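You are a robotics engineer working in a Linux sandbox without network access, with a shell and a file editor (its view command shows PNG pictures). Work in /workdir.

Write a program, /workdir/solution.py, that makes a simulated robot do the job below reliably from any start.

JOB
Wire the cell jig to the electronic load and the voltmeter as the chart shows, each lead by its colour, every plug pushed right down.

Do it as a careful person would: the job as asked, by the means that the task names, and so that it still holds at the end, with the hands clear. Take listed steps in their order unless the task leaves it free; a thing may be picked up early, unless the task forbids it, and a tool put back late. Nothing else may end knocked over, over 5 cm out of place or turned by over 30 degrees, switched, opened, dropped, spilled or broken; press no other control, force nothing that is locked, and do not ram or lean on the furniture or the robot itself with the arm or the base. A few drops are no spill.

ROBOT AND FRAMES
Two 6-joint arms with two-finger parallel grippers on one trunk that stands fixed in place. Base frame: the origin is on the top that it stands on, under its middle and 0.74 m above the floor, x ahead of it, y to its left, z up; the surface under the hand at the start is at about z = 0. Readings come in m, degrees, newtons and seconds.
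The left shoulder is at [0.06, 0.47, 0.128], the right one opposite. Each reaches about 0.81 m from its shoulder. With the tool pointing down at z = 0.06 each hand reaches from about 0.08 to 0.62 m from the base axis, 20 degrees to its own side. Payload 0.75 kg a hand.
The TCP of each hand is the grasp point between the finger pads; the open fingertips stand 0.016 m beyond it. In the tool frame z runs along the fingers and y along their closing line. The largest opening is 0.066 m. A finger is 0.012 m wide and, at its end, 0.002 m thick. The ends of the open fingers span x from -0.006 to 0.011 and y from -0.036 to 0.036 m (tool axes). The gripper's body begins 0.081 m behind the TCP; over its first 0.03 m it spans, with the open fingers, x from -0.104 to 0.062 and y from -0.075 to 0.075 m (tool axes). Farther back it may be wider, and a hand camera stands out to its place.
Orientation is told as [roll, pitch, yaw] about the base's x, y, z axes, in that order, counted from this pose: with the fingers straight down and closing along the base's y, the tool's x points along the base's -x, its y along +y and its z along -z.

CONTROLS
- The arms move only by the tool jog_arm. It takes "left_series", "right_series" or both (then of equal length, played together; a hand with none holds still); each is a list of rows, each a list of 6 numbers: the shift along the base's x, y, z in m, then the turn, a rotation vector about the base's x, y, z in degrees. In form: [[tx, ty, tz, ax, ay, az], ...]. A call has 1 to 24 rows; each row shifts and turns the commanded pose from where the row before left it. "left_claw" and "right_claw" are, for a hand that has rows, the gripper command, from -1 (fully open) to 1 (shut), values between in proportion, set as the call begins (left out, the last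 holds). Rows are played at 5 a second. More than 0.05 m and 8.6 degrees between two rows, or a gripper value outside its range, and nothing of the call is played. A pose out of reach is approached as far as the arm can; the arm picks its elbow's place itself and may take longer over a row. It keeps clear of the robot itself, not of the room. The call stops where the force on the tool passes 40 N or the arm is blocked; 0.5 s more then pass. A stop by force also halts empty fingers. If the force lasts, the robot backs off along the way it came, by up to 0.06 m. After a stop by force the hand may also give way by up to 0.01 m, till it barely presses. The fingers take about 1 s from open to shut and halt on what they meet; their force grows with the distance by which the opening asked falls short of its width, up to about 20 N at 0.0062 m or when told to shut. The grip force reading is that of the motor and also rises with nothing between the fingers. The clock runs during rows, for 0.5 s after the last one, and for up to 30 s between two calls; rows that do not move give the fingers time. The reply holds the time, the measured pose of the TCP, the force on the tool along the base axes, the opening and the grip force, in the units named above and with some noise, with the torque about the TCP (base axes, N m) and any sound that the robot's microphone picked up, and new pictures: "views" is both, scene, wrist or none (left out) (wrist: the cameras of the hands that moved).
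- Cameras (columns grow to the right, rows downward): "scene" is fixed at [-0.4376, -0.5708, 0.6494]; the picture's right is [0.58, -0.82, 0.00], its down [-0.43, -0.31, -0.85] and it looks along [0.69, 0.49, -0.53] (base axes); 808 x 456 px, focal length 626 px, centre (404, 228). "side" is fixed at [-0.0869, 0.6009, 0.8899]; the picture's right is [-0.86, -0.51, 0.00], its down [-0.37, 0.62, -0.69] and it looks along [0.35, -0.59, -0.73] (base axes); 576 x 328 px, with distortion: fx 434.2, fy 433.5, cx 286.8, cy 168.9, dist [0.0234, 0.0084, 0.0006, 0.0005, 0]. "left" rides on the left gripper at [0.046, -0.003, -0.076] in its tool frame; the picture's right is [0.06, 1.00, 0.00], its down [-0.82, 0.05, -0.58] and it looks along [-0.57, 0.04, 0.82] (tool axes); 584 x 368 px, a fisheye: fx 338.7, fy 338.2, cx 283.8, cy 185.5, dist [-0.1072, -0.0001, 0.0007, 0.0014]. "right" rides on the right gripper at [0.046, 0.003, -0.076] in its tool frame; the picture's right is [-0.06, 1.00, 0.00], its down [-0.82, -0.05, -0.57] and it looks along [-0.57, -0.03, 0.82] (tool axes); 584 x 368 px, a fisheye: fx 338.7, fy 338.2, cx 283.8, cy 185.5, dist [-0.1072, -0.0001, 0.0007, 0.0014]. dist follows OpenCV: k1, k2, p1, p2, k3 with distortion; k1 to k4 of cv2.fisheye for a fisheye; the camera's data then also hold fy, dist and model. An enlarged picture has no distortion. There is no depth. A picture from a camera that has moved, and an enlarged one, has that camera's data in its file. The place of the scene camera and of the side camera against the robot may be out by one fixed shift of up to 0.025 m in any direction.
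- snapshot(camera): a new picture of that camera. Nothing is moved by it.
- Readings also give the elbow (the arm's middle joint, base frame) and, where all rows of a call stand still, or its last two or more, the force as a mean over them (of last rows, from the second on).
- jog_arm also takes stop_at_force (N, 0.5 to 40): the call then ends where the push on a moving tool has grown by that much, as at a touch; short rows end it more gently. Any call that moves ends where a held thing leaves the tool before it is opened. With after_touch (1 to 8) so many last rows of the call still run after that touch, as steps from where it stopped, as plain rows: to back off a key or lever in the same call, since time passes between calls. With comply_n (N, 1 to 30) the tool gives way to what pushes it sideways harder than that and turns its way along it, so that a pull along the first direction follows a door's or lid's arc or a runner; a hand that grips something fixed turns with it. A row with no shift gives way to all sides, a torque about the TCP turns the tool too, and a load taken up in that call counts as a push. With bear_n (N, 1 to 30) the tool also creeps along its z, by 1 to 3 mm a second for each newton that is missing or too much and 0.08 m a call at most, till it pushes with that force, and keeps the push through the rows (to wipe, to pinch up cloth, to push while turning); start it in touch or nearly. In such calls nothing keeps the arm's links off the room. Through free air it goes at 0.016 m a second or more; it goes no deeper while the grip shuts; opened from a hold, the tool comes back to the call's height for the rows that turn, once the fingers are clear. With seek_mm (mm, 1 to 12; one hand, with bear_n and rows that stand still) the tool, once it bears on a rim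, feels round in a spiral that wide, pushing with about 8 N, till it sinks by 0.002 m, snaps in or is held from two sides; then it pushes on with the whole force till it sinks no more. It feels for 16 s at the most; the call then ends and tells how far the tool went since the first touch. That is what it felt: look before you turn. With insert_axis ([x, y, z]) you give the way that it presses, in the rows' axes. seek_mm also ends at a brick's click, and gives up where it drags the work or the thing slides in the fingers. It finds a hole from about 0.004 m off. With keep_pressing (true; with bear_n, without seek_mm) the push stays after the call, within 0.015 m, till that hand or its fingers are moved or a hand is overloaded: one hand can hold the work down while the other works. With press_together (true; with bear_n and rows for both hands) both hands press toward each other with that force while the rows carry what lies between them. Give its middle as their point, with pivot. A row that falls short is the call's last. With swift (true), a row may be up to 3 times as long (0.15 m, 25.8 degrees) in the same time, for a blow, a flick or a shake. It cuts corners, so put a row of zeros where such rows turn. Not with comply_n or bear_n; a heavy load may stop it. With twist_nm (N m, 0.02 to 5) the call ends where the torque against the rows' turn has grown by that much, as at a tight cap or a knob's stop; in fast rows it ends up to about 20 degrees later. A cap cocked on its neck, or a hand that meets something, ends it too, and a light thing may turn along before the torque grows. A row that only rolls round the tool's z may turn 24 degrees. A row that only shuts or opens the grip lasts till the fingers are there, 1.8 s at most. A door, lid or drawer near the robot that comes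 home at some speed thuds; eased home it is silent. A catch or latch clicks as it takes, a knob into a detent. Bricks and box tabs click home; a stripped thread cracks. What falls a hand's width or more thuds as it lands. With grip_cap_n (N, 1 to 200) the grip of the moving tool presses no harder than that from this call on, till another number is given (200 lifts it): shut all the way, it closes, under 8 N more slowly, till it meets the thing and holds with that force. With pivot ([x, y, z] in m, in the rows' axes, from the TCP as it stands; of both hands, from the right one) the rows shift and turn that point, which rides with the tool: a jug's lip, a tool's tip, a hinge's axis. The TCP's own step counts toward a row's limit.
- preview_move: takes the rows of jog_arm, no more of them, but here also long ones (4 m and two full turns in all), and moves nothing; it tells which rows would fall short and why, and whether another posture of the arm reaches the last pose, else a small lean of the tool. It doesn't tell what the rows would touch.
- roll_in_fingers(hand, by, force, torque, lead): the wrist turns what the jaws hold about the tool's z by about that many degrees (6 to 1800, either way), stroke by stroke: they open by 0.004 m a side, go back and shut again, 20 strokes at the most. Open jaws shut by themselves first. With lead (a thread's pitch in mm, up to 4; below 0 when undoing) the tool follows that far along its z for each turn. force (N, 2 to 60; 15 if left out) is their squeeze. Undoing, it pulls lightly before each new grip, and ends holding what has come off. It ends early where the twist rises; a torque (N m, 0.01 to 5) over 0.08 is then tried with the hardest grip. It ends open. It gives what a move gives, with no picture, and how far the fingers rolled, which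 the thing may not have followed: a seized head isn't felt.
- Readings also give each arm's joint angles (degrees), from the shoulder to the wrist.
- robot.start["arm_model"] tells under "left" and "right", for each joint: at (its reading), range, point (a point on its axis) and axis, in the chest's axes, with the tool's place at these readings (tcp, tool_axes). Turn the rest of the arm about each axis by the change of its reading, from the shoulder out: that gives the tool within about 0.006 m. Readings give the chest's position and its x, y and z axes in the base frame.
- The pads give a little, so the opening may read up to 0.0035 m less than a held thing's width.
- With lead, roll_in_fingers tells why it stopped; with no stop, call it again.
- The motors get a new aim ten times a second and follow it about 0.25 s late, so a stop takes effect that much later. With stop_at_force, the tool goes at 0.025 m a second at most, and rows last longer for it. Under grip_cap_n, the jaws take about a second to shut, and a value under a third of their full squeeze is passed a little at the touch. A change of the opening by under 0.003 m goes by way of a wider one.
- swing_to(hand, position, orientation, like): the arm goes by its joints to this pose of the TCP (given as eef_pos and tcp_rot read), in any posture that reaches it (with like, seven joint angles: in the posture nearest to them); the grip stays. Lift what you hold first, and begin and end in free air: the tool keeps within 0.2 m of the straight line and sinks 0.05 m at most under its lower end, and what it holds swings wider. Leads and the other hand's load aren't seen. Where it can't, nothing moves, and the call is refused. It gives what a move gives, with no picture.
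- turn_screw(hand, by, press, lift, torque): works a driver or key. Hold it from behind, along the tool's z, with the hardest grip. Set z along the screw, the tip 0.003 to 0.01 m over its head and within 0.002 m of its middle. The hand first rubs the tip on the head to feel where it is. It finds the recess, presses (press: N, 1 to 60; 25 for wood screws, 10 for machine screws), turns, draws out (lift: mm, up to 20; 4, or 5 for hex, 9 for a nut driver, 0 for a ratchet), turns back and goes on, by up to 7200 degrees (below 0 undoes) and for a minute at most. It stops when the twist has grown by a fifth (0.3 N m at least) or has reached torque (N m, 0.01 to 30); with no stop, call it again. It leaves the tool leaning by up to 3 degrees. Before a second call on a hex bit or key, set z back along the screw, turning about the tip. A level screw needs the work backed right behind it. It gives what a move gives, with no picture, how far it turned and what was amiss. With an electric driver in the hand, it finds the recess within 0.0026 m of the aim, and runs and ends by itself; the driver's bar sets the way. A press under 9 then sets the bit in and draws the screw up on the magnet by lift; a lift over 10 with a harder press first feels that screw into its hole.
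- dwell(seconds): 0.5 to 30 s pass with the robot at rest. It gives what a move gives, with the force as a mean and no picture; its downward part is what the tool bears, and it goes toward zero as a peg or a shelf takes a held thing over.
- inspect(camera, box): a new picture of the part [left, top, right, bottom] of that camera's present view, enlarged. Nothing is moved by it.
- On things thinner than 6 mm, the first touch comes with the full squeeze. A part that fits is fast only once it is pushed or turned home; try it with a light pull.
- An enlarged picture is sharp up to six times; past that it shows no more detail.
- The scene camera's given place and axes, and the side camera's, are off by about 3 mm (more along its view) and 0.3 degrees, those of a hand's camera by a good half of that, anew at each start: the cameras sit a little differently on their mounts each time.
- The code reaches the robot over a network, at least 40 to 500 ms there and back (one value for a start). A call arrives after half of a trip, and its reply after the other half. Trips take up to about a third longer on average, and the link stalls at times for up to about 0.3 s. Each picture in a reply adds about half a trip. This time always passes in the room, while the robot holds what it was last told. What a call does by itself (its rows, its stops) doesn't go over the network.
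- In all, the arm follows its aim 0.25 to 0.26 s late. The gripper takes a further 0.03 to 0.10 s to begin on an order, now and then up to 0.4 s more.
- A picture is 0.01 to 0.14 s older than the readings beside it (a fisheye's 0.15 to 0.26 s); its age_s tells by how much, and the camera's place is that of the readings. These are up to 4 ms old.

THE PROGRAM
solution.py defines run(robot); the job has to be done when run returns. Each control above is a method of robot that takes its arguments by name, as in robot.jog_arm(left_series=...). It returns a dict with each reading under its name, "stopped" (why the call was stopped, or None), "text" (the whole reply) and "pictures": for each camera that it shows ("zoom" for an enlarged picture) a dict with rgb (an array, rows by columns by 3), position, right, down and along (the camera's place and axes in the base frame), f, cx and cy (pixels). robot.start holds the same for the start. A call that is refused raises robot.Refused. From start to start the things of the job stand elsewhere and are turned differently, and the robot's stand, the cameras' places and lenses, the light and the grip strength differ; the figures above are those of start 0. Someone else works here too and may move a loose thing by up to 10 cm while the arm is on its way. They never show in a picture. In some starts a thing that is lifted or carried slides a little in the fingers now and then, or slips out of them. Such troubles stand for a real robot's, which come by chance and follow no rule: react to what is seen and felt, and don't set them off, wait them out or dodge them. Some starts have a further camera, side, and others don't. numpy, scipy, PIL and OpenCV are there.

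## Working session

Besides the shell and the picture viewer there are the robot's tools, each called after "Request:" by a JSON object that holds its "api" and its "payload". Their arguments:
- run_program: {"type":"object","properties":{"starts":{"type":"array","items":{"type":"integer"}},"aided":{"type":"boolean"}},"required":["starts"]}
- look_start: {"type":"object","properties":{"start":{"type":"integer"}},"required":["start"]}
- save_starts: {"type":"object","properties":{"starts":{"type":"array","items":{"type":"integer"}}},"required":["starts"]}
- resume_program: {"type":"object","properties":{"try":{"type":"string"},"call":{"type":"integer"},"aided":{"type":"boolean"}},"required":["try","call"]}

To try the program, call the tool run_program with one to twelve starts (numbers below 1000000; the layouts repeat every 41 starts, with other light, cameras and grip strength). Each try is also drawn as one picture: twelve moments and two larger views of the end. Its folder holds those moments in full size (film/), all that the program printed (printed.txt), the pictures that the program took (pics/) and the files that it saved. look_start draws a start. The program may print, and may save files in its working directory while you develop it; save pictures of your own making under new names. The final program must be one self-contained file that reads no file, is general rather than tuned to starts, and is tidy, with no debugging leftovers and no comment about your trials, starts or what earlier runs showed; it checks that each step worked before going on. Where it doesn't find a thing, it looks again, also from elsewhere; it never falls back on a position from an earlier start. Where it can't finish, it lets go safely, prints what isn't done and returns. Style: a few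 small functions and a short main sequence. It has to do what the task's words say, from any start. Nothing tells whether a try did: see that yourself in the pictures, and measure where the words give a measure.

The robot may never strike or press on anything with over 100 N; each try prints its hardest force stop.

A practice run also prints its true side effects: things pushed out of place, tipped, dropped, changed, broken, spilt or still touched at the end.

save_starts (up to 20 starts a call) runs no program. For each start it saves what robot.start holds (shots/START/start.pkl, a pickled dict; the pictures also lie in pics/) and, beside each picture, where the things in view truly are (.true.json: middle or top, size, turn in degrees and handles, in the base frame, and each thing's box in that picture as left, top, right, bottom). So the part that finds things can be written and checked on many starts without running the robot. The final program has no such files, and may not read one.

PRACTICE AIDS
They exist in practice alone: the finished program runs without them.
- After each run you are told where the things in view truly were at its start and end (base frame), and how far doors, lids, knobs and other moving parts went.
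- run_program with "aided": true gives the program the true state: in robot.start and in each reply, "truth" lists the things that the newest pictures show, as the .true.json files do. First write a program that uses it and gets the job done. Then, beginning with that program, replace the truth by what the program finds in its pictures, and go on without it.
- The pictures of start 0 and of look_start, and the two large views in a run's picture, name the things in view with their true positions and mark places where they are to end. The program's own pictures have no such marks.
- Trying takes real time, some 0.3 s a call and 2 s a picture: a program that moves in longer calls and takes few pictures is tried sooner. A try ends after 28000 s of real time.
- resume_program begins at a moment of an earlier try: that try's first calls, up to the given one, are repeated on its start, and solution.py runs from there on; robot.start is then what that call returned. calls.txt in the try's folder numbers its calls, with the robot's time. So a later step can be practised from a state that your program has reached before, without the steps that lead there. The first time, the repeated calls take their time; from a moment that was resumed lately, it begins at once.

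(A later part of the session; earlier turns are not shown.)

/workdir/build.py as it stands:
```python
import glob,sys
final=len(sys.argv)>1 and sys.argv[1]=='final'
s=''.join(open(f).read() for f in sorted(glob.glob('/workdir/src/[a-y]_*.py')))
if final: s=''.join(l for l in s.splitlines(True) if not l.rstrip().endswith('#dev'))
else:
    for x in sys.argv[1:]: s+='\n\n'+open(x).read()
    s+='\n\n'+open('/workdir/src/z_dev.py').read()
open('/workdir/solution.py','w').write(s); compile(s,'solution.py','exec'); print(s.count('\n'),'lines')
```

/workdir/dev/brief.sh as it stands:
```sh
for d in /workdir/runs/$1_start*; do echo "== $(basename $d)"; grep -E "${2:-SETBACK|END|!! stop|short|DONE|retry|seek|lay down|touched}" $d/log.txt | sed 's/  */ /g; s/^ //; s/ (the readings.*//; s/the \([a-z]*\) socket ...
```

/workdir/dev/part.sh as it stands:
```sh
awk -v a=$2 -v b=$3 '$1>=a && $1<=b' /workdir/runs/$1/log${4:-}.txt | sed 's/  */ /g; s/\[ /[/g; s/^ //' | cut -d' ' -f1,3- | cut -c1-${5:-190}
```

```bash
cd /workdir && sh dev/brief.sh 035 'SETBACK|retry|seek|lay down|END|!!' 150 | grep -v "snap" | head -90; cat runs/035_start4124/printed.txt | head
```

```text
== 035_start4114
318 retry: suppressed lost sight of the red ring
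333 retry: regrip
440 END wall 1210 cpu 62
== 035_start4123
155 retry: suppressed lost sight of the blue ring
259 retry: suppressed lost sight of the yellow ring
436 END wall 1251 cpu 64
== 035_start4124
388 lay down at [220.0 300.0 6.9] ypr[130 0.0 0.0]
407 lay down at [220.0 300.0 6.9] ypr[130 0.0 0.0]
430 retry: suppressed lost sight of the red ring
432 retry: suppressed lost sight of the red ring
470 END wall 1267 cpu 57
== 035_start4127
199 lay down at [130.0 -330.0 6.9] ypr[-133 0.0 0.0]
437 END wall 1300 cpu 54
== 035_start4128
395 retry: suppressed lost sight of the red ring
397 retry: suppressed lost sight of the red ring
401 retry: suppressed lost sight of the red ring
430 END wall 1161 cpu 56
== 035_start4129
152 retry: suppressed lost sight of the blue ring
300 retry: suppressed lost sight of the red ring
427 END wall 1272 cpu 64
== 035_start4130
411 END wall 1152 cpu 50
== 035_start4131
213 retry: cable [113.6 -251.9 7.0] (85, 0, 0) 44
231 lay down at [100.0 -240.0 6.9] ypr[-88 0.0 0.0]
257 retry: suppressed the yellow plug has slipped in the fingers
258 lay down at [160.0 60.0 6.9] ypr[79 0.0 0.0]
262 SETBACK could not line the plug up with yellow jig
454 END wall 1172 cpu 48
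== 035_start4132
421 END wall 1121 cpu 59
== 035_start4133
400 END wall 1095 cpu 49
== 035_start4134
444 END wall 1204 cpu 52
== 035_start4135
199 retry: suppressed lost sight of the blue ring
253 retry: suppressed lost sight of the red ring
417 retry: suppressed lost sight of the yellow ring
450 END wall 1200 cpu 59
```

```bash
cd /workdir && sh dev/part.sh 035_start4128 385 420 2 230; echo; sh dev/part.sh 035_start4124 370 465 "" 230
```

```text
385 mv l 4 [271.2 117.4 36.1] trail [-4.0 0.8 -2.1] F [8.2 -14.1 -1.9] w 27.7 q [-59 39 74 -1 98 -1]
386 track plug red 0.84 [268.5 126.2 5.5] ypr[132 0.8 5.3] moved [2.5 1.1 0.9]
386 lying q0.84 [268.5 126.2 5.5] ypr[132 0.8 5.3] fingertip at [-0.0 5.3 16.3] F [8.2 -14.1 -1.9] 
387 mv l 5 [273.4 120.9 17.4] trail [-3.2 -0.7 9.2] F [2.4 -3.4 6.3] w 27.7 q [-58 40 76 -1 95 -2]
388 track plug red 0.80 [270.3 126.8 6.9] ypr[132 -2.9 5.8] moved [1.8 0.6 1.4]
388 lying q0.80 [270.3 126.8 6.9] ypr[132 -2.9 5.8] fingertip at [1.6 1.0 -3.6] F [2.4 -3.4 6.3] 
389 mv l 1 [272.8 120.7 16.8] trail [-3.8 -0.9 8.6] F [1.2 -3.8 5.8] w 12.8 q [-58 40 76 -1 94 -2]
389 closed w 12.8 miss [1.6 1.4 -1.4]
390 mv l 7 [273.1 122.5 92.8] trail [-5.1 2.8 -5.4] F [-0.3 0.5 -7.2] w 12.8 q [-58 36 69 -1 108 -2]
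391 held q0.57 tip[1.8 3.2 -4.5] ypr[-0 7.7 -0.0]
391 insert the red socket of the load cost 0.6 az 10 easiest 0.2
392 mv l 18 [248.4 176.3 132.8] trail [-3.1 0.5 4.0] F [0.5 -9.1 -2.6] w 12.8 q [-87 7 123 64 78 -128]
393 track ring red 0.87 [378.9 248.5 15.0] ypr[-0 4.7 -1.8] moved [12.3 49.0 -31.0]
393 ins q0.87 tip [-138.4 -45.9 68.2] tilt [4.6 2. ] held q0.58 tip[1.7 3.2 -4.5] ypr[-0 8.3 -0.0] F [0.5 -9.1 -2.6] 
394 mv l 7 [296.7 232.4 93.6] trail [-3.2 0.3 5.8] F [1.3 -8.6 -4.4] w 12.8 q [-75 3 135 70 63 -133]
395 track ring red 0.13 [382.7 241.3 23.8] ypr[-0 5.0 -1.2] moved [3.8 -7.2 8.8]
395 retry: suppressed lost sight of the red ring
396 mv l 4 [322.0 238.1 68.9] trail [-3.6 1.0 10.8] F [-0.7 0.1 2.7] w 12.8 q [-70 8 136 77 58 -137]
397 track ring red 0.01 [379.3 248.1 8.0] ypr[-0 4.7 -1.8] moved [0.3 -0.4 -7.0]
397 retry: suppressed lost sight of the red ring
398 mv l 4 [351.4 243.6 87.6] trail [-5.3 5.5 0.2] F [-1.3 0.1 -6.6] w 12.8 q [-64 5 134 78 56 -131]
399 mv l 3 [375.4 244.8 83.3] trail [-5.1 3.8 6.9] F [-5.3 6.4 1.3] w 12.8 q [-59 7 132 81 52 -130]
400 mv l 3 [377.3 243.5 70.3] trail [0.5 0.3 17.8] F [-2.1 0.7 14.7] w 12.8 q [-59 10 132 85 53 -136]
401 track ring red 0.00 [379.4 248.1 8.0] ypr[-0 4.7 -1.8] moved [0.5 -0.4 -7.0]
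401 retry: suppressed lost sight of the red ring
402 mv l 2 [372.6 247.9 76.8] trail [-4.2 4.7 -0.7] F [0.2 1.1 -7. ] w 12.8 q [-60 8 132 80 53 -130]
403 mv l 4 [266.1 226.6 114.0] trail [-2.2 -0.5 6.2] F [1.8 -7.8 -4.2] w 12.8 q [-82 -1 134 65 69 -129]
404 track ring red 0.99 [389.8 249.6 17.5] ypr[-0 3.8 -2.1] moved [10.9 1.1 2.6]
404 ins q0.99 tip [-123.6 0.2 50.0] tilt [-0.7 1.1] held q0.60 tip[1.7 3.2 -4.5] ypr[-0 8.4 -0.0] F [1.8 -7.8 -4.2] 
405 mv l 5 [304.8 235.1 91.9] trail [-3.2 -0.1 10.4] F [-1.1 -2.7 3. ] w 12.8 q [-74 3 136 72 62 -134]
406 track ring red 0.75 [391.6 246.6 24.5] ypr[-0 3.4 -2.7] moved [1.8 -3.0 7.0]
406 ins q0.75 tip [-82.5 4.8 24.2] tilt [-0.2 0.7] held q0.56 tip[1.7 3.2 -4.5] ypr[-0 8.2 -0.0] F [-1.1 -2.7 3. ] 
407 mv l 4 [333.7 237.6 76.9] trail [-5.2 4.8 7.5] F [-3.8 6.7 2. ] w 12.8 q [-68 7 135 78 58 -136]
408 track ring red 0.72 [395.5 244.6 27.7] ypr[0 2.7 -3.1] moved [3.9 -2.0 3.2]
408 ins q0.72 tip [-55.9 5.7 8.4] tilt [-0.5 0.9] held q0.55 tip[1.7 3.2 -4.5] ypr[-0 8.1 -0.0] F [-3.8 6.7 2. ] 
409 mv l 5 [365.9 238.2 101.3] trail [-5.4 4.2 0.2] F [-0.6 0.1 -5.9] w 12.8 q [-62 5 132 79 55 -131]
410 mv l 3 [389.7 244.1 94.5] trail [-5.2 4.3 5.9] F [-5.8 5.8 1.7] w 12.8 q [-58 7 130 83 52 -131]
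411 mv l 3 [390.3 241.2 76.0] trail [-1.5 1.5 10.0] F [0.8 -2.1 3.8] w 12.8 q [-58 10 131 86 52 -136]
412 track ring red 0.84 [396.4 237.0 33.0] ypr[0 2.6 -3.3] moved [1.0 -7.6 5.3]
412 ins q0.84 tip [1.4 6.4 5.7] tilt [0. 0.2] held q0.51 tip[1.7 3.2 -4.5] ypr[-0 8.1 -0.0] F [0.8 -2.1 3.8] 
413 mv l 2 [388.8 235.9 71.9] trail [-4.2 5.3 5.0] F [-3.6 8.3 1.9] w 12.8 q [-58 11 130 86 52 -136]
414 track ring red 0.86 [395.9 237.5 32.7] ypr[0 2.6 -3.5] moved [-0.5 0.5 -0.3]
414 ins q0.86 tip [-0.3 0.7 1.4] tilt [-0.2 0.5] held q0.45 tip[1.7 3.2 -4.5] ypr[-0 8.1 -0.0] F [-3.6 8.3 1.9] 
415 mv l 3 [388.0 234.9 68.6] trail [-5.0 4.7 7.3] F [-7.2 8.4 7.3] w 12.8 q [-58 12 130 86 52 -137]
416 track ring red 0.87 [396.0 238.0 32.6] ypr[0 2.5 -3.5] moved [0.1 0.5 -0.1]
416 ins q0.87 tip [-0.8 -0.4 -2.2] tilt [-0.2 0.1] held q0.41 tip[1.7 3.3 -4.5] ypr[-0 8.1 -0.0] F [-7.2 8.4 7.3] 
417 mv l 5 [388.5 235.3 65.2] trail [-3.6 2.0 11.0] F [-4.5 0.8 8. ] w 12.8 q [-59 13 130 87 53 -139]
418 track ring red 0.84 [396.3 238.8 32.9] ypr[0 2.5 -3.5] moved [0.3 0.8 0.2]
418 ins q0.84 tip [-0.5 -0.2 -5.4] tilt [0.3 0.8] held q0.41 tip[1.7 3.2 -4.5] ypr[0 8.1 -0.0] F [-4.5 0.8 8. ] 
419 mv l 3 [388.8 235.6 61.0] trail [-3.1 3.4 10.4] F [-4.4 2.8 7.2] w 12.8 q [-59 14 130 88 53 -140]
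420 mv l 3 [388.6 235.5 59.2] trail [-2.3 4.2 12.6] F [-7.4 6.3 13.5] w 12.8 q [-59 14 130 88 53 -140]

370 ins q0.63 tip [0.5 0.0 -17.1] tilt [-1.1 0.4] held q0.28 tip[1.6 1.7 -0.8] ypr[-0 -1.0 -0.0] F [-0.9 -0.5 1.9] 
370 DONE the red socket of the jig
370 lead []
376 plugs red 0 [222.2 309.3 7.0] 150 q0.73
376 option the red socket of the load left 0.4 0.4
376 pick left cost 0.2 (126, -8, 0) [222.2 309.3 7.0]
378 lying q0.90 [210.6 313.5 -0.8] ypr[149 -0.5 -0.5] fingertip at [-11.1 0.6 120.3] F [0.4 -0.6 4.1] 
378 pick left cost 0.0 (126, 0, 0) [210.6 313.5 7.0]
380 lying q0.82 [206.3 315.3 -1.1] ypr[148 0.5 -1.6] fingertip at [-5.3 -2.9 53.3] F [1.2 -0.8 4.4] 
383 lying q0.81 [203.9 315.9 -0.8] ypr[148 0.9 -1.4] fingertip at [-2.9 -1.4 16.9] F [1.6 -0.7 3.9] 
385 lying q0.76 [203.0 315.8 -0.0] ypr[148 4.1 -1.2] fingertip at [0.2 -0.0 -3.9] F [2.7 -3.1 2.5] 
386 closed w 12.9 miss [0.2 -0.1 -1.9]
388 held q0.59 tip[-1.4 1.6 -1.9] ypr[-0 14.5 -0.0]
388 insert the red socket of the load cost 1.2 az 5 easiest 0.2
388 spot cost 0.6
388 lay down at [220.0 300.0 6.9] ypr[130 0.0 0.0]
395 plugs red 0 [225.9 309.1 7.0] 148 q0.68
395 option the red socket of the load left 0.4 0.4
395 pick left cost 0.2 (126, -8, 0) [225.9 309.1 7.0]
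397 lying q0.91 [213.3 311.9 -1.0] ypr[147 -0.6 -0.6] fingertip at [-9.6 -2.3 121.5] F [1.7 -0.8 4.4] 
397 pick left cost 0.0 (126, 0, 0) [213.3 311.9 7.0]
399 lying q0.82 [208.9 313.7 -1.3] ypr[146 0.4 -1.7] fingertip at [-5.7 -2.9 52.2] F [0.5 -0.5 4.5] 
402 lying q0.80 [206.7 313.9 -0.5] ypr[146 0.9 -1.3] fingertip at [-2.6 -1.4 16.3] F [1.7 -1.5 4.5] 
404 lying q0.79 [205.8 314.2 -0.1] ypr[146 3.9 -1.5] fingertip at [-0.9 -0.3 -2.9] F [1.3 -1.1 4.1] 
405 closed w 12.9 miss [-0.9 -0.4 -0.9]
407 held q0.41 tip[-1.4 1.7 0.2] ypr[-0 28.4 -0.0]
407 insert the red socket of the load cost 3.2 az 10 easiest 0.2
407 spot cost 0.6
407 lay down at [220.0 300.0 6.9] ypr[130 0.0 0.0]
414 plugs red 0 [223.6 307.8 7.0] 158 q0.73
414 option the red socket of the load left 0.7 0.7
414 pick left cost 0.3 (121, 0, 0) [223.6 307.8 7.0]
416 lying q0.92 [211.4 312.5 -0.6] ypr[157 -0.6 -0.5] fingertip at [-9.2 0.9 120.1] F [0.5 -1. 3.6] 
416 pick left cost 0.0 (126, 0, 0) [211.4 312.5 7.0]
418 lying q0.82 [206.4 313.8 -2.1] ypr[156 0.5 -1.0] fingertip at [-6.7 -2.1 54.4] F [0.7 -0.5 4.3] 
421 lying q0.82 [204.4 314.0 -0.8] ypr[156 1.0 -1.2] fingertip at [-3.2 -0.9 16.9] F [3.5 0. 4.1] 
423 lying q0.77 [203.1 314.0 0.0] ypr[156 4.1 -1.1] fingertip at [-1.0 -0.4 -3.8] F [2.5 -0.4 4.5] 
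424 closed w 12.9 miss [-1.0 -0.5 -1.8]
426 held q0.59 tip[-1.4 1.6 -4.0] ypr[-0 -0.0 0.0]
426 insert the red socket of the load cost 0.2 az -5 easiest 0.2
428 ins q0.75 tip [-41.1 16.0 48.2] tilt [-1.3 0.7] held q0.59 tip[-1.4 1.7 -3.8] ypr[-0 0.2 0.0] F [2.6 -8.3 -1.1] 
430 retry: suppressed lost sight of the red ring
432 retry: suppressed lost sight of the red ring
436 ins q0.39 tip [5.4 -6.7 12.9] tilt [0.4 -0.4] held q0.43 tip[-1.4 1.6 -3.9] ypr[-0 0.5 -0.0] F [-0.4 -1.5 3.3] 
438 ins q0.59 tip [-3.3 -1.3 6.3] tilt [-0.1 -0.1] held q0.58 tip[-1.4 1.6 -3.9] ypr[-0 0.5 -0.0] F [1.7 -1. 2.5] 
440 ins q0.57 tip [-0.8 1.2 1.4] tilt [-0.3 0.3] held q0.40 tip[-1.4 1.6 -3.9] ypr[-0 0.5 -0.0] F [-5.2 5.8 3.6] 
442 ins q0.56 tip [3.3 -1.3 1.3] tilt [0.9 -0.1] held q0.48 tip[-1.4 1.6 -3.9] ypr[-0 0.5 -0.0] F [-3.3 2. 10. ] 
444 ins q0.54 tip [1.6 0.3 1.3] tilt [0.3 -0.5] held q0.43 tip[-1.4 1.6 -3.9] ypr[-0 0.5 -0.0] F [3.9 -5.3 -3.1] 
446 ins q0.55 tip [1.5 0.3 1.2] tilt [0.4 0. ] held q0.43 tip[-1.4 1.6 -3.9] ypr[-0 0.5 -0.0] F [-1.6 3.6 8.8] 
448 ins q0.57 tip [1.8 0.4 0.9] tilt [0.2 -0. ] held q0.41 tip[-1.4 1.6 -3.9] ypr[-1 0.5 -0.0] F [0.1 1.9 0.5] 
450 ins q0.53 tip [0.8 0.0 1.2] tilt [0.4 -0.1] held q0.42 tip[-1.4 1.7 -3.9] ypr[-1 0.5 -0.0] F [2.5 3.7 10.9] 
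452 ins q0.59 tip [0.5 0.3 0.5] tilt [-0. -0.4] held q0.42 tip[-1.4 1.6 -3.9] ypr[-1 0.5 -0.0] F [1. -2.5 2.7] 
454 ins q0.59 tip [0.1 -0.5 0.4] tilt [0.3 -0. ] held q0.42 tip[-1.4 1.6 -3.9] ypr[-1 0.5 -0.0] F [-1.2 3.5 15. ] 
456 ins q0.60 tip [-2.6 -0.7 -0.7] tilt [-0.8 -0.3] held q0.46 tip[-1.3 1.6 -3.9] ypr[-1 0.5 -0.0] F [-0.5 -0.2 -0.7] 
458 seek 10 snap stopped in row 2 (left hand): it sank and bears again, or is held from two sides; the commanded pose is now the measured one ['the left tool went since the first touch: [0.0009, 0.0002, -0.0063]']
459 ins q0.49 tip [-1.3 -0.1 -15.8] tilt [0.5 0.8] held q0.28 tip[-1.2 1.6 -3.9] ypr[-1 0.5 -0.0] F [-0.8 -1.8 3.4] 
463 pushed [-14.1 9.5 26.4] True
465 ins q0.49 tip [2.5 -0.1 -16.8] tilt [-0.4 1.3] held q0.25 tip[-0.6 1.6 -3.9] ypr[-1 0.5 -0.0] F [-22.4 13.6 18. ] 
465 DONE the red socket of the load
465 lead []
```

```bash
cd /workdir && python build.py
```

```text
1339 lines
```

Request:
{"api": "run_program", "payload": {"starts": [5125,5129,5133,5134,5135,5136,5137,5138,5141,5142,5143,5144]}}

```text
start 5125: the program ran to its end; ended at 581 s after 456 calls; force stops 0; side effects: none; picture: runs/036_start5125/film.png
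truly, at the start (base frame, m): red test lead middle [0.198, -0.003, 0.004]; red banana plug middle [0.243, 0.216, 0.007], turned -69.0 degrees; red banana plug middle [0.14, -0.218, 0.007], turned 117.0 degrees; black test lead middle [0.235, -0.12, 0.003]; black banana plug middle [0.235, 0.103, 0.007], turned -178.0 degrees; black banana plug middle [0.235, -0.344, 0.007], turned -119.0 degrees; yellow test lead middle [0.126, -0.009, 0.003]; yellow banana plug middle [0.167, 0.21, 0.007], turned -108.0 degrees; yellow banana plug middle [0.085, -0.229, 0.007], turned -109.0 degrees; blue test lead middle [0.178, -0.166, 0.003]; blue banana plug middle [0.194, 0.043, 0.007], turned 154.0 degrees; blue banana plug middle [0.166, -0.379, 0.007], turned 152.0 degrees; bench voltmeter middle [0.342, -0.34, 0.02], turned -90.0 degrees; monitor board leaflet middle [0.517, 0.605, 0.133], turned -90.0 degrees; red clock module middle [0.345, 0.413, 0.016], turned 90.0 degrees; blue relay middle [0.283, 0.413, 0.024], turned -90.0 degrees
truly, at the end (base frame, m): red test lead middle [0.291, 0.015, 0.054]; red banana plug middle [0.289, 0.093, 0.058], turned -176.0 degrees; red banana plug middle [0.3, -0.057, 0.046], turned -23.0 degrees; black test lead middle [0.337, -0.071, 0.145]; black banana plug middle [0.292, 0.043, 0.058], turned -176.0 degrees; black banana plug middle [0.298, -0.189, 0.046], turned -14.0 degrees; yellow test lead middle [0.339, -0.238, 0.13]; yellow banana plug middle [0.299, -0.101, 0.046], turned 177.0 degrees; yellow banana plug middle [0.3, -0.365, 0.052], turned -43.0 degrees; blue test lead middle [0.285, -0.184, 0.061]; blue banana plug middle [0.299, -0.145, 0.046], turned 176.0 degrees; blue banana plug middle [0.3, -0.315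, 0.052], turned -29.0 degrees; cell sensing card middle [0.283, 0.333, 0.026], turned -90.0 degrees; green terminal plug middle [0.225, 0.333, 0.019], turned -90.0 degrees; silver knob middle [0.16, 0.373, 0.014], turned 90.0 degrees; yellow blade fuse middle [0.225, 0.413, 0.018], turned -90.0 degrees

start 5129: the program ran to its end; ended at 585 s after 426 calls; force stops 0; side effects: none; picture: runs/036_start5129/film.png
truly, at the start (base frame, m): red test lead middle [0.14, 0.026, 0.003]; red banana plug middle [0.2, 0.24, 0.007], turned -122.0 degrees; red banana plug middle [0.062, -0.183, 0.007], turned -129.0 degrees; black test lead middle [0.235, -0.086, 0.003]; black banana plug middle [0.227, 0.137, 0.007], turned -95.0 degrees; black banana plug middle [0.243, -0.309, 0.007], turned -96.0 degrees; yellow test lead middle [0.071, -0.115, 0.003]; yellow banana plug middle [0.022, 0.103, 0.007], turned -81.0 degrees; yellow banana plug middle [0.119, -0.333, 0.007], turned -86.0 degrees; blue test lead middle [0.183, -0.138, 0.003]; blue banana plug middle [0.174, 0.085, 0.007], turned -95.0 degrees; blue banana plug middle [0.193, -0.361, 0.007], turned -94.0 degrees; cell test jig middle [0.342, -0.075, 0.029], turned -90.0 degrees; electronic load middle [0.335, 0.153, 0.023], turned -88.0 degrees; wiring chart middle [0.524, -0.075, 0.133], turned -90.0 degrees; bench voltmeter middle [0.34, -0.273, 0.02], turned -89.0 degrees
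truly, at the end (base frame, m): red test lead middle [0.336, 0.062, 0.144]; red banana plug middle [0.292, 0.176, 0.058], turned 174.0 degrees; red banana plug middle [0.3, -0.009, 0.046], turned 13.0 degrees; black test lead middle [0.331, 0.001, 0.142]; black banana plug middle [0.294, 0.126, 0.058], turned 174.0 degrees; black banana plug middle [0.3, -0.141, 0.046], turned 3.0 degrees; yellow test lead middle [0.295, -0.156, 0.083]; yellow banana plug middle [0.3, -0.052, 0.046], turned -178.0 degrees; yellow banana plug middle [0.298, -0.299, 0.052], turned -7.0 degrees; blue test lead middle [0.333, -0.184, 0.158]; blue banana plug middle [0.3, -0.097, 0.046], turned 151.0 degrees; blue banana plug middle [0.297, -0.249, 0.052], turned 3.0 degrees; cell sensing card middle [0.283, 0.383, 0.026], turned -90.0 degrees; green terminal plug middle [0.225, 0.383, 0.019], turned -90.0 degrees; cell sensing card middle [0.345, 0.383, 0.026], turned 90.0 degrees; silver knob middle [0.16, 0.423, 0.014], turned 90.0 degrees

start 5133: the program ran to its end; ended at 640 s after 400 calls; force stops 0; side effects: none; picture: runs/036_start5133/film.png
truly, at the start (base frame, m): red test lead middle [0.205, -0.027, 0.003]; red banana plug middle [0.197, 0.196, 0.007], turned -95.0 degrees; red banana plug middle [0.214, -0.251, 0.007], turned -96.0 degrees; black test lead middle [0.288, -0.019, 0.003]; black banana plug middle [0.281, 0.205, 0.007], turned -96.0 degrees; black banana plug middle [0.294, -0.242, 0.007], turned -97.0 degrees; yellow test lead middle [0.169, 0.047, 0.003]; yellow banana plug middle [0.174, 0.27, 0.007], turned -99.0 degrees; yellow banana plug middle [0.163, -0.176, 0.007], turned -100.0 degrees; blue test lead middle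 [0.249, -0.082, 0.003]; blue banana plug middle [0.238, 0.141, 0.007], turned -95.0 degrees; blue banana plug middle [0.26, -0.305, 0.007], turned -96.0 degrees; bench voltmeter middle [0.387, -0.253, 0.02], turned -94.0 degrees; electronic load middle [0.38, 0.205, 0.023], turned -83.0 degrees; cell test jig middle [0.392, -0.025, 0.029], turned -90.0 degrees; wiring chart middle [0.574, -0.025, 0.133], turned -90.0 degrees
truly, at the end (base frame, m): red test lead middle [0.392, 0.115, 0.136]; red banana plug middle [0.336, 0.225, 0.058], turned -176.0 degrees; red banana plug middle [0.35, 0.041, 0.046], turned -7.0 degrees; black test lead middle [0.386, 0.051, 0.136]; black banana plug middle [0.342, 0.176, 0.058], turned 178.0 degrees; black banana plug middle [0.35, -0.091, 0.046], turned 4.0 degrees; yellow test lead middle [0.369, -0.142, 0.144]; yellow banana plug middle [0.35, -0.003, 0.046], turned 169.0 degrees; yellow banana plug middle [0.344, -0.275, 0.052], turned -2.0 degrees; blue test lead middle [0.384, -0.143, 0.155]; blue banana plug middle [0.35, -0.047, 0.046], turned 169.0 degrees; blue banana plug middle [0.348, -0.225, 0.052], turned -6.0 degrees; green terminal plug middle [0.275, 0.433, 0.019], turned -90.0 degrees; cell sensing card middle [0.333, 0.433, 0.026], turned -90.0 degrees; silver knob middle [0.21, 0.473, 0.014], turned 90.0 degrees; bench voltmeter middle [0.387, -0.253, 0.02], turned -94.0 degrees

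start 5134: the program ran to its end; ended at 664 s after 451 calls; force stops 0; side effects: none; picture: runs/036_start5134/film.png
truly, at the start (base frame, m): red test lead middle [0.166, 0.096, 0.003]; red banana plug middle [0.168, 0.32, 0.007], turned -98.0 degrees; red banana plug middle [0.165, -0.127, 0.007], turned -99.0 degrees; black test lead middle [0.234, 0.02, 0.003]; black banana plug middle [0.254, 0.242, 0.007], turned -126.0 degrees; black banana plug middle [0.232, -0.203, 0.007], turned -103.0 degrees; yellow test lead middle [0.106, 0.03, 0.003]; yellow banana plug middle [0.115, 0.253, 0.007], turned -100.0 degrees; yellow banana plug middle [0.098, -0.194, 0.007], turned -101.0 degrees; blue test lead middle [0.215, 0.137, 0.003]; blue banana plug middle [0.235, 0.359, 0.007], turned -106.0 degrees; blue banana plug middle [0.197, -0.086, 0.007], turned -105.0 degrees; electronic load middle [0.33, 0.242, 0.023], turned -93.0 degrees; bench voltmeter middle [0.34, -0.167, 0.02], turned -96.0 degrees; cell test jig middle [0.342, 0.025, 0.029], turned -90.0 degrees; wiring chart middle [0.532, 0.052, 0.133], turned -90.0 degrees
truly, at the end (base frame, m): red test lead middle [0.287, 0.177, 0.058]; red banana plug middle [0.29, 0.269, 0.058], turned -174.0 degrees; red banana plug middle [0.3, 0.091, 0.046], turned 2.0 degrees; black test lead middle [0.332, 0.103, 0.13]; black banana plug middle [0.287, 0.219, 0.058], turned 6.0 degrees; black banana plug middle [0.3, -0.041, 0.046], turned -4.0 degrees; yellow test lead middle [0.299, -0.093, 0.095]; yellow banana plug middle [0.3, 0.047, 0.046], turned -180.0 degrees; yellow banana plug middle [0.296, -0.187, 0.052], turned -9.0 degrees; blue test lead middle [0.283,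 -0.068, 0.06]; blue banana plug middle [0.3, 0.003, 0.046], turned 165.0 degrees; blue banana plug middle [0.301, -0.138, 0.052], turned -9.0 degrees; cell sensing card middle [0.283, 0.483, 0.026], turned -90.0 degrees; electronic load middle [0.33, 0.242, 0.023], turned -93.0 degrees; green terminal plug middle [0.225, 0.483, 0.019], turned -90.0 degrees; cell sensing card middle [0.345, 0.483, 0.026], turned 90.0 degrees

start 5135: the program ran to its end; ended at 504 s after 432 calls; force stops 0; side effects: none; picture: runs/036_start5135/film.png
truly, at the start (base frame, m): red test lead middle [0.237, -0.162, 0.003]; red banana plug middle [0.239, 0.061, 0.007], turned -98.0 degrees; red banana plug middle [0.235, -0.386, 0.007], turned -99.0 degrees; black test lead middle [0.336, -0.06, 0.003]; black banana plug middle [0.341, 0.163, 0.007], turned -99.0 degrees; black banana plug middle [0.331, -0.284, 0.007], turned -100.0 degrees; yellow test lead middle [0.189, 0.039, 0.003]; yellow banana plug middle [0.171, 0.261, 0.007], turned -93.0 degrees; yellow banana plug middle [0.207, -0.184, 0.007], turned -94.0 degrees; blue test lead middle [0.282, -0.07, 0.003]; blue banana plug middle [0.294, 0.153, 0.007], turned -101.0 degrees; blue banana plug middle [0.27, -0.294, 0.007], turned -102.0 degrees; bench voltmeter middle [0.429, -0.285, 0.02], turned -82.0 degrees; cell test jig middle [0.442, -0.075, 0.029], turned -90.0 degrees; electronic load middle [0.442, 0.145, 0.023], turned -90.0 degrees; wiring chart middle [0.624, -0.075, 0.133], turned -90.0 degrees
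truly, at the end (base frame, m): red test lead middle [0.448, 0.053, 0.129]; red banana plug middle [0.4, 0.17, 0.058], turned -173.0 degrees; red banana plug middle [0.4, -0.009, 0.046], turned -24.0 degrees; black test lead middle [0.447, -0.011, 0.133]; black banana plug middle [0.4, 0.12, 0.058], turned -178.0 degrees; black banana plug middle [0.4, -0.141, 0.046], turned -4.0 degrees; yellow test lead middle [0.418, -0.189, 0.146]; yellow banana plug middle [0.4, -0.053, 0.046], turned 166.0 degrees; yellow banana plug middle [0.391, -0.316, 0.052], turned -9.0 degrees; blue test lead middle [0.43, -0.194, 0.154]; blue banana plug middle [0.4, -0.097, 0.046], turned 167.0 degrees; blue banana plug middle [0.384, -0.266, 0.052], turned -8.0 degrees; silver knob middle [0.26, 0.423, 0.014], turned 90.0 degrees; green terminal plug middle [0.325, 0.383, 0.019], turned -90.0 degrees; cell sensing card middle [0.383, 0.383, 0.026], turned -90.0 degrees; yellow blade fuse middle [0.325, 0.463, 0.018], turned -90.0 degrees

start 5136: the program ran to its end; ended at 548 s after 426 calls; force stops 0; side effects: none; picture: runs/036_start5136/film.png
truly, at the start (base frame, m): red test lead middle [0.22, -0.089, 0.004]; red banana plug middle [0.255, 0.132, 0.007], turned -122.0 degrees; red banana plug middle [0.175, -0.307, 0.007], turned -55.0 degrees; black test lead middle [0.332, -0.118, 0.003]; black banana plug middle [0.331, 0.105, 0.007], turned -97.0 degrees; black banana plug middle [0.334, -0.342, 0.007], turned -98.0 degrees; yellow test lead middle [0.217, -0.143, 0.003]; yellow banana plug middle [0.203, 0.064, 0.007], turned 157.0 degrees; yellow banana plug middle [0.239, -0.355, 0.007], turned 163.0 degrees; blue test lead middle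 [0.292, -0.169, 0.003]; blue banana plug middle [0.297, 0.054, 0.007], turned -99.0 degrees; blue banana plug middle [0.287, -0.393, 0.007], turned -100.0 degrees; electronic load middle [0.428, 0.064, 0.023], turned -87.0 degrees; bench voltmeter middle [0.431, -0.32, 0.02], turned -80.0 degrees; cell test jig middle [0.442, -0.125, 0.029], turned -90.0 degrees; green terminal plug middle [0.325, 0.333, 0.019], turned -90.0 degrees
truly, at the end (base frame, m): red test lead middle [0.445, -0.018, 0.126]; red banana plug middle [0.385, 0.087, 0.058], turned -179.0 degrees; red banana plug middle [0.4, -0.057, 0.046], turned 1.0 degrees; black test lead middle [0.449, -0.077, 0.131]; black banana plug middle [0.388, 0.037, 0.058], turned -178.0 degrees; black banana plug middle [0.399, -0.189, 0.046], turned 2.0 degrees; yellow test lead middle [0.439, -0.234, 0.136]; yellow banana plug middle [0.4, -0.101, 0.046], turned 172.0 degrees; yellow banana plug middle [0.394, -0.352, 0.052], turned -7.0 degrees; blue test lead middle [0.448, -0.233, 0.138]; blue banana plug middle [0.399, -0.145, 0.046], turned 170.0 degrees; blue banana plug middle [0.385, -0.303, 0.052], turned -2.0 degrees; silver knob middle [0.26, 0.373, 0.014], turned 90.0 degrees; green terminal plug middle [0.325, 0.333, 0.019], turned -90.0 degrees; yellow blade fuse middle [0.325, 0.413, 0.018], turned -90.0 degrees; cell sensing card middle [0.383, 0.333, 0.026], turned -90.0 degrees

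start 5137: the program ran to its end; ended at 555 s after 442 calls; force stops 0; side effects: none; picture: runs/036_start5137/film.png
truly, at the start (base frame, m): red test lead middle [0.209, -0.169, 0.003]; red banana plug middle [0.209, 0.054, 0.007], turned -97.0 degrees; red banana plug middle [0.209, -0.393, 0.007], turned -98.0 degrees; black test lead middle [0.275, -0.119, 0.003]; black banana plug middle [0.276, 0.104, 0.007], turned -97.0 degrees; black banana plug middle [0.275, -0.343, 0.007], turned -98.0 degrees; yellow test lead middle [0.154, -0.088, 0.003]; yellow banana plug middle [0.147, 0.136, 0.007], turned -96.0 degrees; yellow banana plug middle [0.161, -0.311, 0.007], turned -97.0 degrees; blue test lead middle [0.243, -0.086, 0.003]; blue banana plug middle [0.245, 0.137, 0.007], turned -98.0 degrees; blue banana plug middle [0.242, -0.31, 0.007], turned -99.0 degrees; electronic load middle [0.388, 0.07, 0.023], turned -96.0 degrees; cell test jig middle [0.392, -0.125, 0.029], turned -90.0 degrees; bench voltmeter middle [0.373, -0.345, 0.02], turned -89.0 degrees; wiring chart middle [0.574, -0.125, 0.133], turned -90.0 degrees
truly, at the end (base frame, m): red test lead middle [0.393, -0.01, 0.141]; red banana plug middle [0.349, 0.099, 0.058], turned 173.0 degrees; red banana plug middle [0.35, -0.059, 0.046], turned -22.0 degrees; black test lead middle [0.389, -0.061, 0.142]; black banana plug middle [0.344, 0.049, 0.058], turned -178.0 degrees; black banana plug middle [0.35, -0.191, 0.046], turned -7.0 degrees; yellow test lead middle [0.362, -0.243, 0.145]; yellow banana plug middle [0.35, -0.103, 0.046], turned 157.0 degrees; yellow banana plug middle [0.332, -0.37, 0.052], turned -22.0 degrees; blue test lead middle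 [0.375, -0.246, 0.155]; blue banana plug middle [0.35, -0.147, 0.046], turned 157.0 degrees; blue banana plug middle [0.33, -0.32, 0.052], turned -23.0 degrees; green terminal plug middle [0.275, 0.333, 0.019], turned -90.0 degrees; silver knob middle [0.21, 0.373, 0.014], turned 90.0 degrees; cell sensing card middle [0.333, 0.333, 0.026], turned -90.0 degrees; yellow blade fuse middle [0.275, 0.413, 0.018], turned -90.0 degrees

start 5138: the program ran to its end; ended at 651 s after 417 calls; force stops 0; side effects: none; picture: runs/036_start5138/film.png
truly, at the start (base frame, m): red test lead middle [0.195, 0.091, 0.003]; red banana plug middle [0.205, 0.314, 0.007], turned -100.0 degrees; red banana plug middle [0.184, -0.132, 0.007], turned -101.0 degrees; black test lead middle [0.286, 0.042, 0.003]; black banana plug middle [0.287, 0.265, 0.007], turned -98.0 degrees; black banana plug middle [0.285, -0.182, 0.007], turned -99.0 degrees; yellow test lead middle [0.158, 0.115, 0.003]; yellow banana plug middle [0.171, 0.338, 0.007], turned -101.0 degrees; yellow banana plug middle [0.146, -0.108, 0.007], turned -102.0 degrees; blue test lead middle [0.231, 0.0, 0.003]; blue banana plug middle [0.228, 0.224, 0.007], turned -97.0 degrees; blue banana plug middle [0.235, -0.223, 0.007], turned -98.0 degrees; electronic load middle [0.388, 0.217, 0.023], turned -91.0 degrees; wiring chart middle [0.582, 0.121, 0.133], turned -90.0 degrees; cell test jig middle [0.392, 0.025, 0.029], turned -90.0 degrees; bench voltmeter middle [0.382, -0.173, 0.02], turned -88.0 degrees
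truly, at the end (base frame, m): red test lead middle [0.401, 0.14, 0.132]; red banana plug middle [0.346, 0.243, 0.058], turned 177.0 degrees; red banana plug middle [0.35, 0.091, 0.046], turned 4.0 degrees; black test lead middle [0.401, 0.088, 0.131]; black banana plug middle [0.346, 0.193, 0.058], turned 178.0 degrees; black banana plug middle [0.35, -0.041, 0.046], turned -4.0 degrees; yellow test lead middle [0.375, -0.085, 0.146]; yellow banana plug middle [0.35, 0.047, 0.046], turned 179.0 degrees; yellow banana plug middle [0.341, -0.2, 0.052], turned -3.0 degrees; blue test lead middle [0.336, -0.085, 0.06]; blue banana plug middle [0.35, 0.003, 0.046], turned 158.0 degrees; blue banana plug middle [0.339, -0.15, 0.052], turned -4.0 degrees; green terminal plug middle [0.275, 0.483, 0.019], turned -90.0 degrees; cell sensing card middle [0.333, 0.483, 0.026], turned -90.0 degrees; silver knob middle [0.21, 0.523, 0.014], turned 90.0 degrees; electronic load middle [0.388, 0.217, 0.023], turned -91.0 degrees

start 5141: the program ran to its end; ended at 526 s after 410 calls; force stops 0; side effects: none; picture: runs/036_start5141/film.png
truly, at the start (base frame, m): red test lead middle [0.249, 0.029, 0.003]; red banana plug middle [0.239, 0.252, 0.007], turned -95.0 degrees; red banana plug middle [0.259, -0.194, 0.007], turned -96.0 degrees; black test lead middle [0.334, -0.088, 0.003]; black banana plug middle [0.326, 0.135, 0.007], turned -95.0 degrees; black banana plug middle [0.342, -0.311, 0.007], turned -96.0 degrees; yellow test lead middle [0.208, -0.099, 0.003]; yellow banana plug middle [0.18, 0.122, 0.007], turned -90.0 degrees; yellow banana plug middle [0.236, -0.321, 0.007], turned -91.0 degrees; blue test lead middle [0.275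, -0.068, 0.003]; blue banana plug middle [0.27, 0.155, 0.007], turned -96.0 degrees; blue banana plug middle [0.28, -0.291, 0.007], turned -97.0 degrees; bench voltmeter middle [0.437, -0.281, 0.02], turned -85.0 degrees; electronic load middle [0.429, 0.155, 0.023], turned -88.0 degrees; cell test jig middle [0.442, -0.075, 0.029], turned -90.0 degrees; wiring chart middle [0.621, -0.08, 0.133], turned -90.0 degrees
truly, at the end (base frame, m): red test lead middle [0.436, 0.066, 0.14]; red banana plug middle [0.386, 0.178, 0.058], turned -177.0 degrees; red banana plug middle [0.4, -0.009, 0.046], turned -17.0 degrees; black test lead middle [0.432, 0.002, 0.137]; black banana plug middle [0.388, 0.129, 0.058], turned 178.0 degrees; black banana plug middle [0.4, -0.141, 0.046], turned 3.0 degrees; yellow test lead middle [0.43, -0.187, 0.143]; yellow banana plug middle [0.4, -0.053, 0.046], turned 163.0 degrees; yellow banana plug middle [0.398, -0.31, 0.052], turned -1.0 degrees; blue test lead middle [0.442, -0.19, 0.149]; blue banana plug middle [0.4, -0.097, 0.046], turned 163.0 degrees; blue banana plug middle [0.394, -0.26, 0.052], turned -17.0 degrees; silver knob middle [0.26, 0.423, 0.014], turned 90.0 degrees; green terminal plug middle [0.325, 0.383, 0.019], turned -90.0 degrees; cell sensing card middle [0.383, 0.383, 0.026], turned -90.0 degrees; yellow blade fuse middle [0.325, 0.463, 0.018], turned -90.0 degrees

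start 5142: the program ran to its end; ended at 622 s after 476 calls; force stops 0; side effects: none; picture: runs/036_start5142/film.png
truly, at the start (base frame, m): red test lead middle [0.25, -0.067, 0.003]; red banana plug middle [0.248, 0.157, 0.007], turned -97.0 degrees; red banana plug middle [0.253, -0.29, 0.007], turned -98.0 degrees; black test lead middle [0.331, -0.088, 0.003]; black banana plug middle [0.337, 0.136, 0.007], turned -99.0 degrees; black banana plug middle [0.326, -0.311, 0.007], turned -100.0 degrees; yellow test lead middle [0.174, -0.131, 0.003]; yellow banana plug middle [0.151, 0.091, 0.007], turned -92.0 degrees; yellow banana plug middle [0.196, -0.354, 0.007], turned -93.0 degrees; blue test lead middle [0.282, -0.073, 0.003]; blue banana plug middle [0.279, 0.15, 0.007], turned -97.0 degrees; blue banana plug middle [0.285, -0.297, 0.007], turned -98.0 degrees; electronic load middle [0.435, 0.147, 0.023], turned -90.0 degrees; bench voltmeter middle [0.424, -0.29, 0.02], turned -87.0 degrees; cell test jig middle [0.442, -0.075, 0.029], turned -90.0 degrees; wiring chart middle [0.626, -0.089, 0.133], turned -88.0 degrees
truly, at the end (base frame, m): red test lead middle [0.452, 0.057, 0.116]; red banana plug middle [0.393, 0.172, 0.058], turned -178.0 degrees; red banana plug middle [0.4, -0.008, 0.046], turned -17.0 degrees; black test lead middle [0.445, -0.01, 0.126]; black banana plug middle [0.394, 0.122, 0.058], turned -177.0 degrees; black banana plug middle [0.398, -0.14, 0.046], turned -3.0 degrees; yellow test lead middle [0.421, -0.196, 0.138]; yellow banana plug middle [0.399, -0.052, 0.046], turned 163.0 degrees; yellow banana plug middle [0.384, -0.317, 0.052], turned -23.0 degrees; blue test lead middle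 [0.437, -0.191, 0.147]; blue banana plug middle [0.399, -0.096, 0.046], turned 168.0 degrees; blue banana plug middle [0.381, -0.267, 0.052], turned -22.0 degrees; silver knob middle [0.26, 0.423, 0.014], turned 90.0 degrees; green terminal plug middle [0.325, 0.383, 0.019], turned -90.0 degrees; cell sensing card middle [0.383, 0.383, 0.026], turned -90.0 degrees; yellow blade fuse middle [0.325, 0.463, 0.018], turned -90.0 degrees

start 5143: the program ran to its end; ended at 545 s after 402 calls; force stops 0; side effects: none; picture: runs/036_start5143/film.png
truly, at the start (base frame, m): red test lead middle [0.2, -0.007, 0.003]; red banana plug middle [0.203, 0.216, 0.007], turned -98.0 degrees; red banana plug middle [0.197, -0.231, 0.007], turned -99.0 degrees; black test lead middle [0.285, -0.02, 0.003]; black banana plug middle [0.285, 0.203, 0.007], turned -104.0 degrees; black banana plug middle [0.285, -0.243, 0.007], turned -105.0 degrees; yellow test lead middle [0.128, -0.041, 0.003]; yellow banana plug middle [0.139, 0.182, 0.007], turned -100.0 degrees; yellow banana plug middle [0.118, -0.264, 0.007], turned -101.0 degrees; blue test lead middle [0.243, -0.115, 0.003]; blue banana plug middle [0.232, 0.108, 0.007], turned -94.0 degrees; blue banana plug middle [0.254, -0.338, 0.007], turned -96.0 degrees; bench voltmeter middle [0.384, -0.216, 0.02], turned -99.0 degrees; electronic load middle [0.388, 0.171, 0.023], turned -84.0 degrees; cell test jig middle [0.392, -0.025, 0.029], turned -90.0 degrees; wiring chart middle [0.574, -0.025, 0.133], turned -90.0 degrees
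truly, at the end (base frame, m): red test lead middle [0.393, 0.089, 0.143]; red banana plug middle [0.344, 0.192, 0.058], turned -177.0 degrees; red banana plug middle [0.35, 0.041, 0.046], turned -6.0 degrees; black test lead middle [0.395, 0.035, 0.141]; black banana plug middle [0.349, 0.142, 0.058], turned 179.0 degrees; black banana plug middle [0.35, -0.091, 0.046], turned 5.0 degrees; yellow test lead middle [0.388, -0.134, 0.135]; yellow banana plug middle [0.35, -0.003, 0.046], turned 159.0 degrees; yellow banana plug middle [0.339, -0.234, 0.052], turned 0.0 degrees; blue test lead middle [0.403, -0.132, 0.142]; blue banana plug middle [0.35, -0.047, 0.046], turned 159.0 degrees; blue banana plug middle [0.347, -0.185, 0.052], turned 0.0 degrees; green terminal plug middle [0.275, 0.433, 0.019], turned -90.0 degrees; cell sensing card middle [0.333, 0.433, 0.026], turned -90.0 degrees; silver knob middle [0.21, 0.473, 0.014], turned 90.0 degrees; bench voltmeter middle [0.384, -0.216, 0.02], turned -99.0 degrees

start 5144: the program ran to its end; ended at 494 s after 419 calls; force stops 0; side effects: none; picture: runs/036_start5144/film.png
truly, at the start (base frame, m): red test lead middle [0.208, -0.033, 0.003]; red banana plug middle [0.21, 0.191, 0.007], turned -98.0 degrees; red banana plug middle [0.205, -0.256, 0.007], turned -99.0 degrees; black test lead middle [0.276, -0.03, 0.003]; black banana plug middle [0.277, 0.193, 0.007], turned -98.0 degrees; black banana plug middle [0.275, -0.253, 0.007], turned -99.0 degrees; yellow test lead middle [0.15, -0.146, 0.003]; yellow banana plug middle [0.155, 0.077, 0.007], turned -99.0 degrees; yellow banana plug middle [0.145, -0.37, 0.007], turned -100.0 degrees; blue test lead middle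 [0.25, -0.131, 0.003]; blue banana plug middle [0.261, 0.092, 0.007], turned -100.0 degrees; blue banana plug middle [0.238, -0.355, 0.007], turned -101.0 degrees; bench voltmeter middle [0.39, -0.278, 0.02], turned -88.0 degrees; electronic load middle [0.394, 0.138, 0.023], turned -94.0 degrees; cell test jig middle [0.392, -0.075, 0.029], turned -90.0 degrees; wiring chart middle [0.581, -0.073, 0.133], turned -91.0 degrees
truly, at the end (base frame, m): red test lead middle [0.352, 0.069, 0.057]; red banana plug middle [0.354, 0.166, 0.058], turned 179.0 degrees; red banana plug middle [0.35, -0.009, 0.046], turned -14.0 degrees; black test lead middle [0.389, -0.007, 0.139]; black banana plug middle [0.35, 0.116, 0.058], turned -180.0 degrees; black banana plug middle [0.35, -0.141, 0.046], turned -4.0 degrees; yellow test lead middle [0.395, -0.188, 0.13]; yellow banana plug middle [0.35, -0.053, 0.046], turned 165.0 degrees; yellow banana plug middle [0.349, -0.304, 0.052], turned -4.0 degrees; blue test lead middle [0.415, -0.179, 0.113]; blue banana plug middle [0.35, -0.097, 0.046], turned 175.0 degrees; blue banana plug middle [0.348, -0.254, 0.052], turned -14.0 degrees; green terminal plug middle [0.275, 0.383, 0.019], turned -90.0 degrees; cell sensing card middle [0.333, 0.383, 0.026], turned -90.0 degrees; silver knob middle [0.21, 0.423, 0.014], turned 90.0 degrees; yellow blade fuse middle [0.275, 0.463, 0.018], turned -90.0 degrees
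```

```bash
cd /workdir && sh dev/brief.sh 036 'SETBACK|retry|seek|lay down|END|!!' 150 | grep -v "snap" | head -90
```

```text
== 036_start5125
456 END wall 1434 cpu 74
== 036_start5129
426 END wall 1353 cpu 56
== 036_start5133
400 END wall 1431 cpu 51
== 036_start5134
80 retry: cable [284.2 150.6 7.0] (100, 0, 0) 44
91 lay down at [190.0 210.0 6.9] ypr[116 0.0 0.0]
451 END wall 1571 cpu 74
== 036_start5135
432 END wall 1324 cpu 52
== 036_start5136
426 END wall 1268 cpu 59
== 036_start5137
442 END wall 1319 cpu 51
== 036_start5138
39 retry: suppressed lost sight of the black ring
143 retry: suppressed lost sight of the blue ring
338 retry: suppressed lost sight of the yellow ring
417 END wall 1412 cpu 50
== 036_start5141
410 END wall 1248 cpu 55
== 036_start5142
187 mv r 18 [284.4 -301.2 108.6] trail [-1.0 -48.9 -14.6] F [-5. -6.8 -0.8] w 0.0 q [ 55 8 112 -25 91 19] !! the held thing left the tool thud []
189 SETBACK the right arm did not get where it was sent
270 retry: suppressed lost sight of the yellow ring
326 retry: suppressed the yellow plug has slipped in the fingers
327 lay down at [190.0 -270.0 6.9] ypr[-136 0.0 0.0]
332 SETBACK could not line the plug up with yellow voltmeter
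476 END wall 1454 cpu 64
== 036_start5143
402 END wall 1248 cpu 57
== 036_start5144
419 END wall 1223 cpu 52
```

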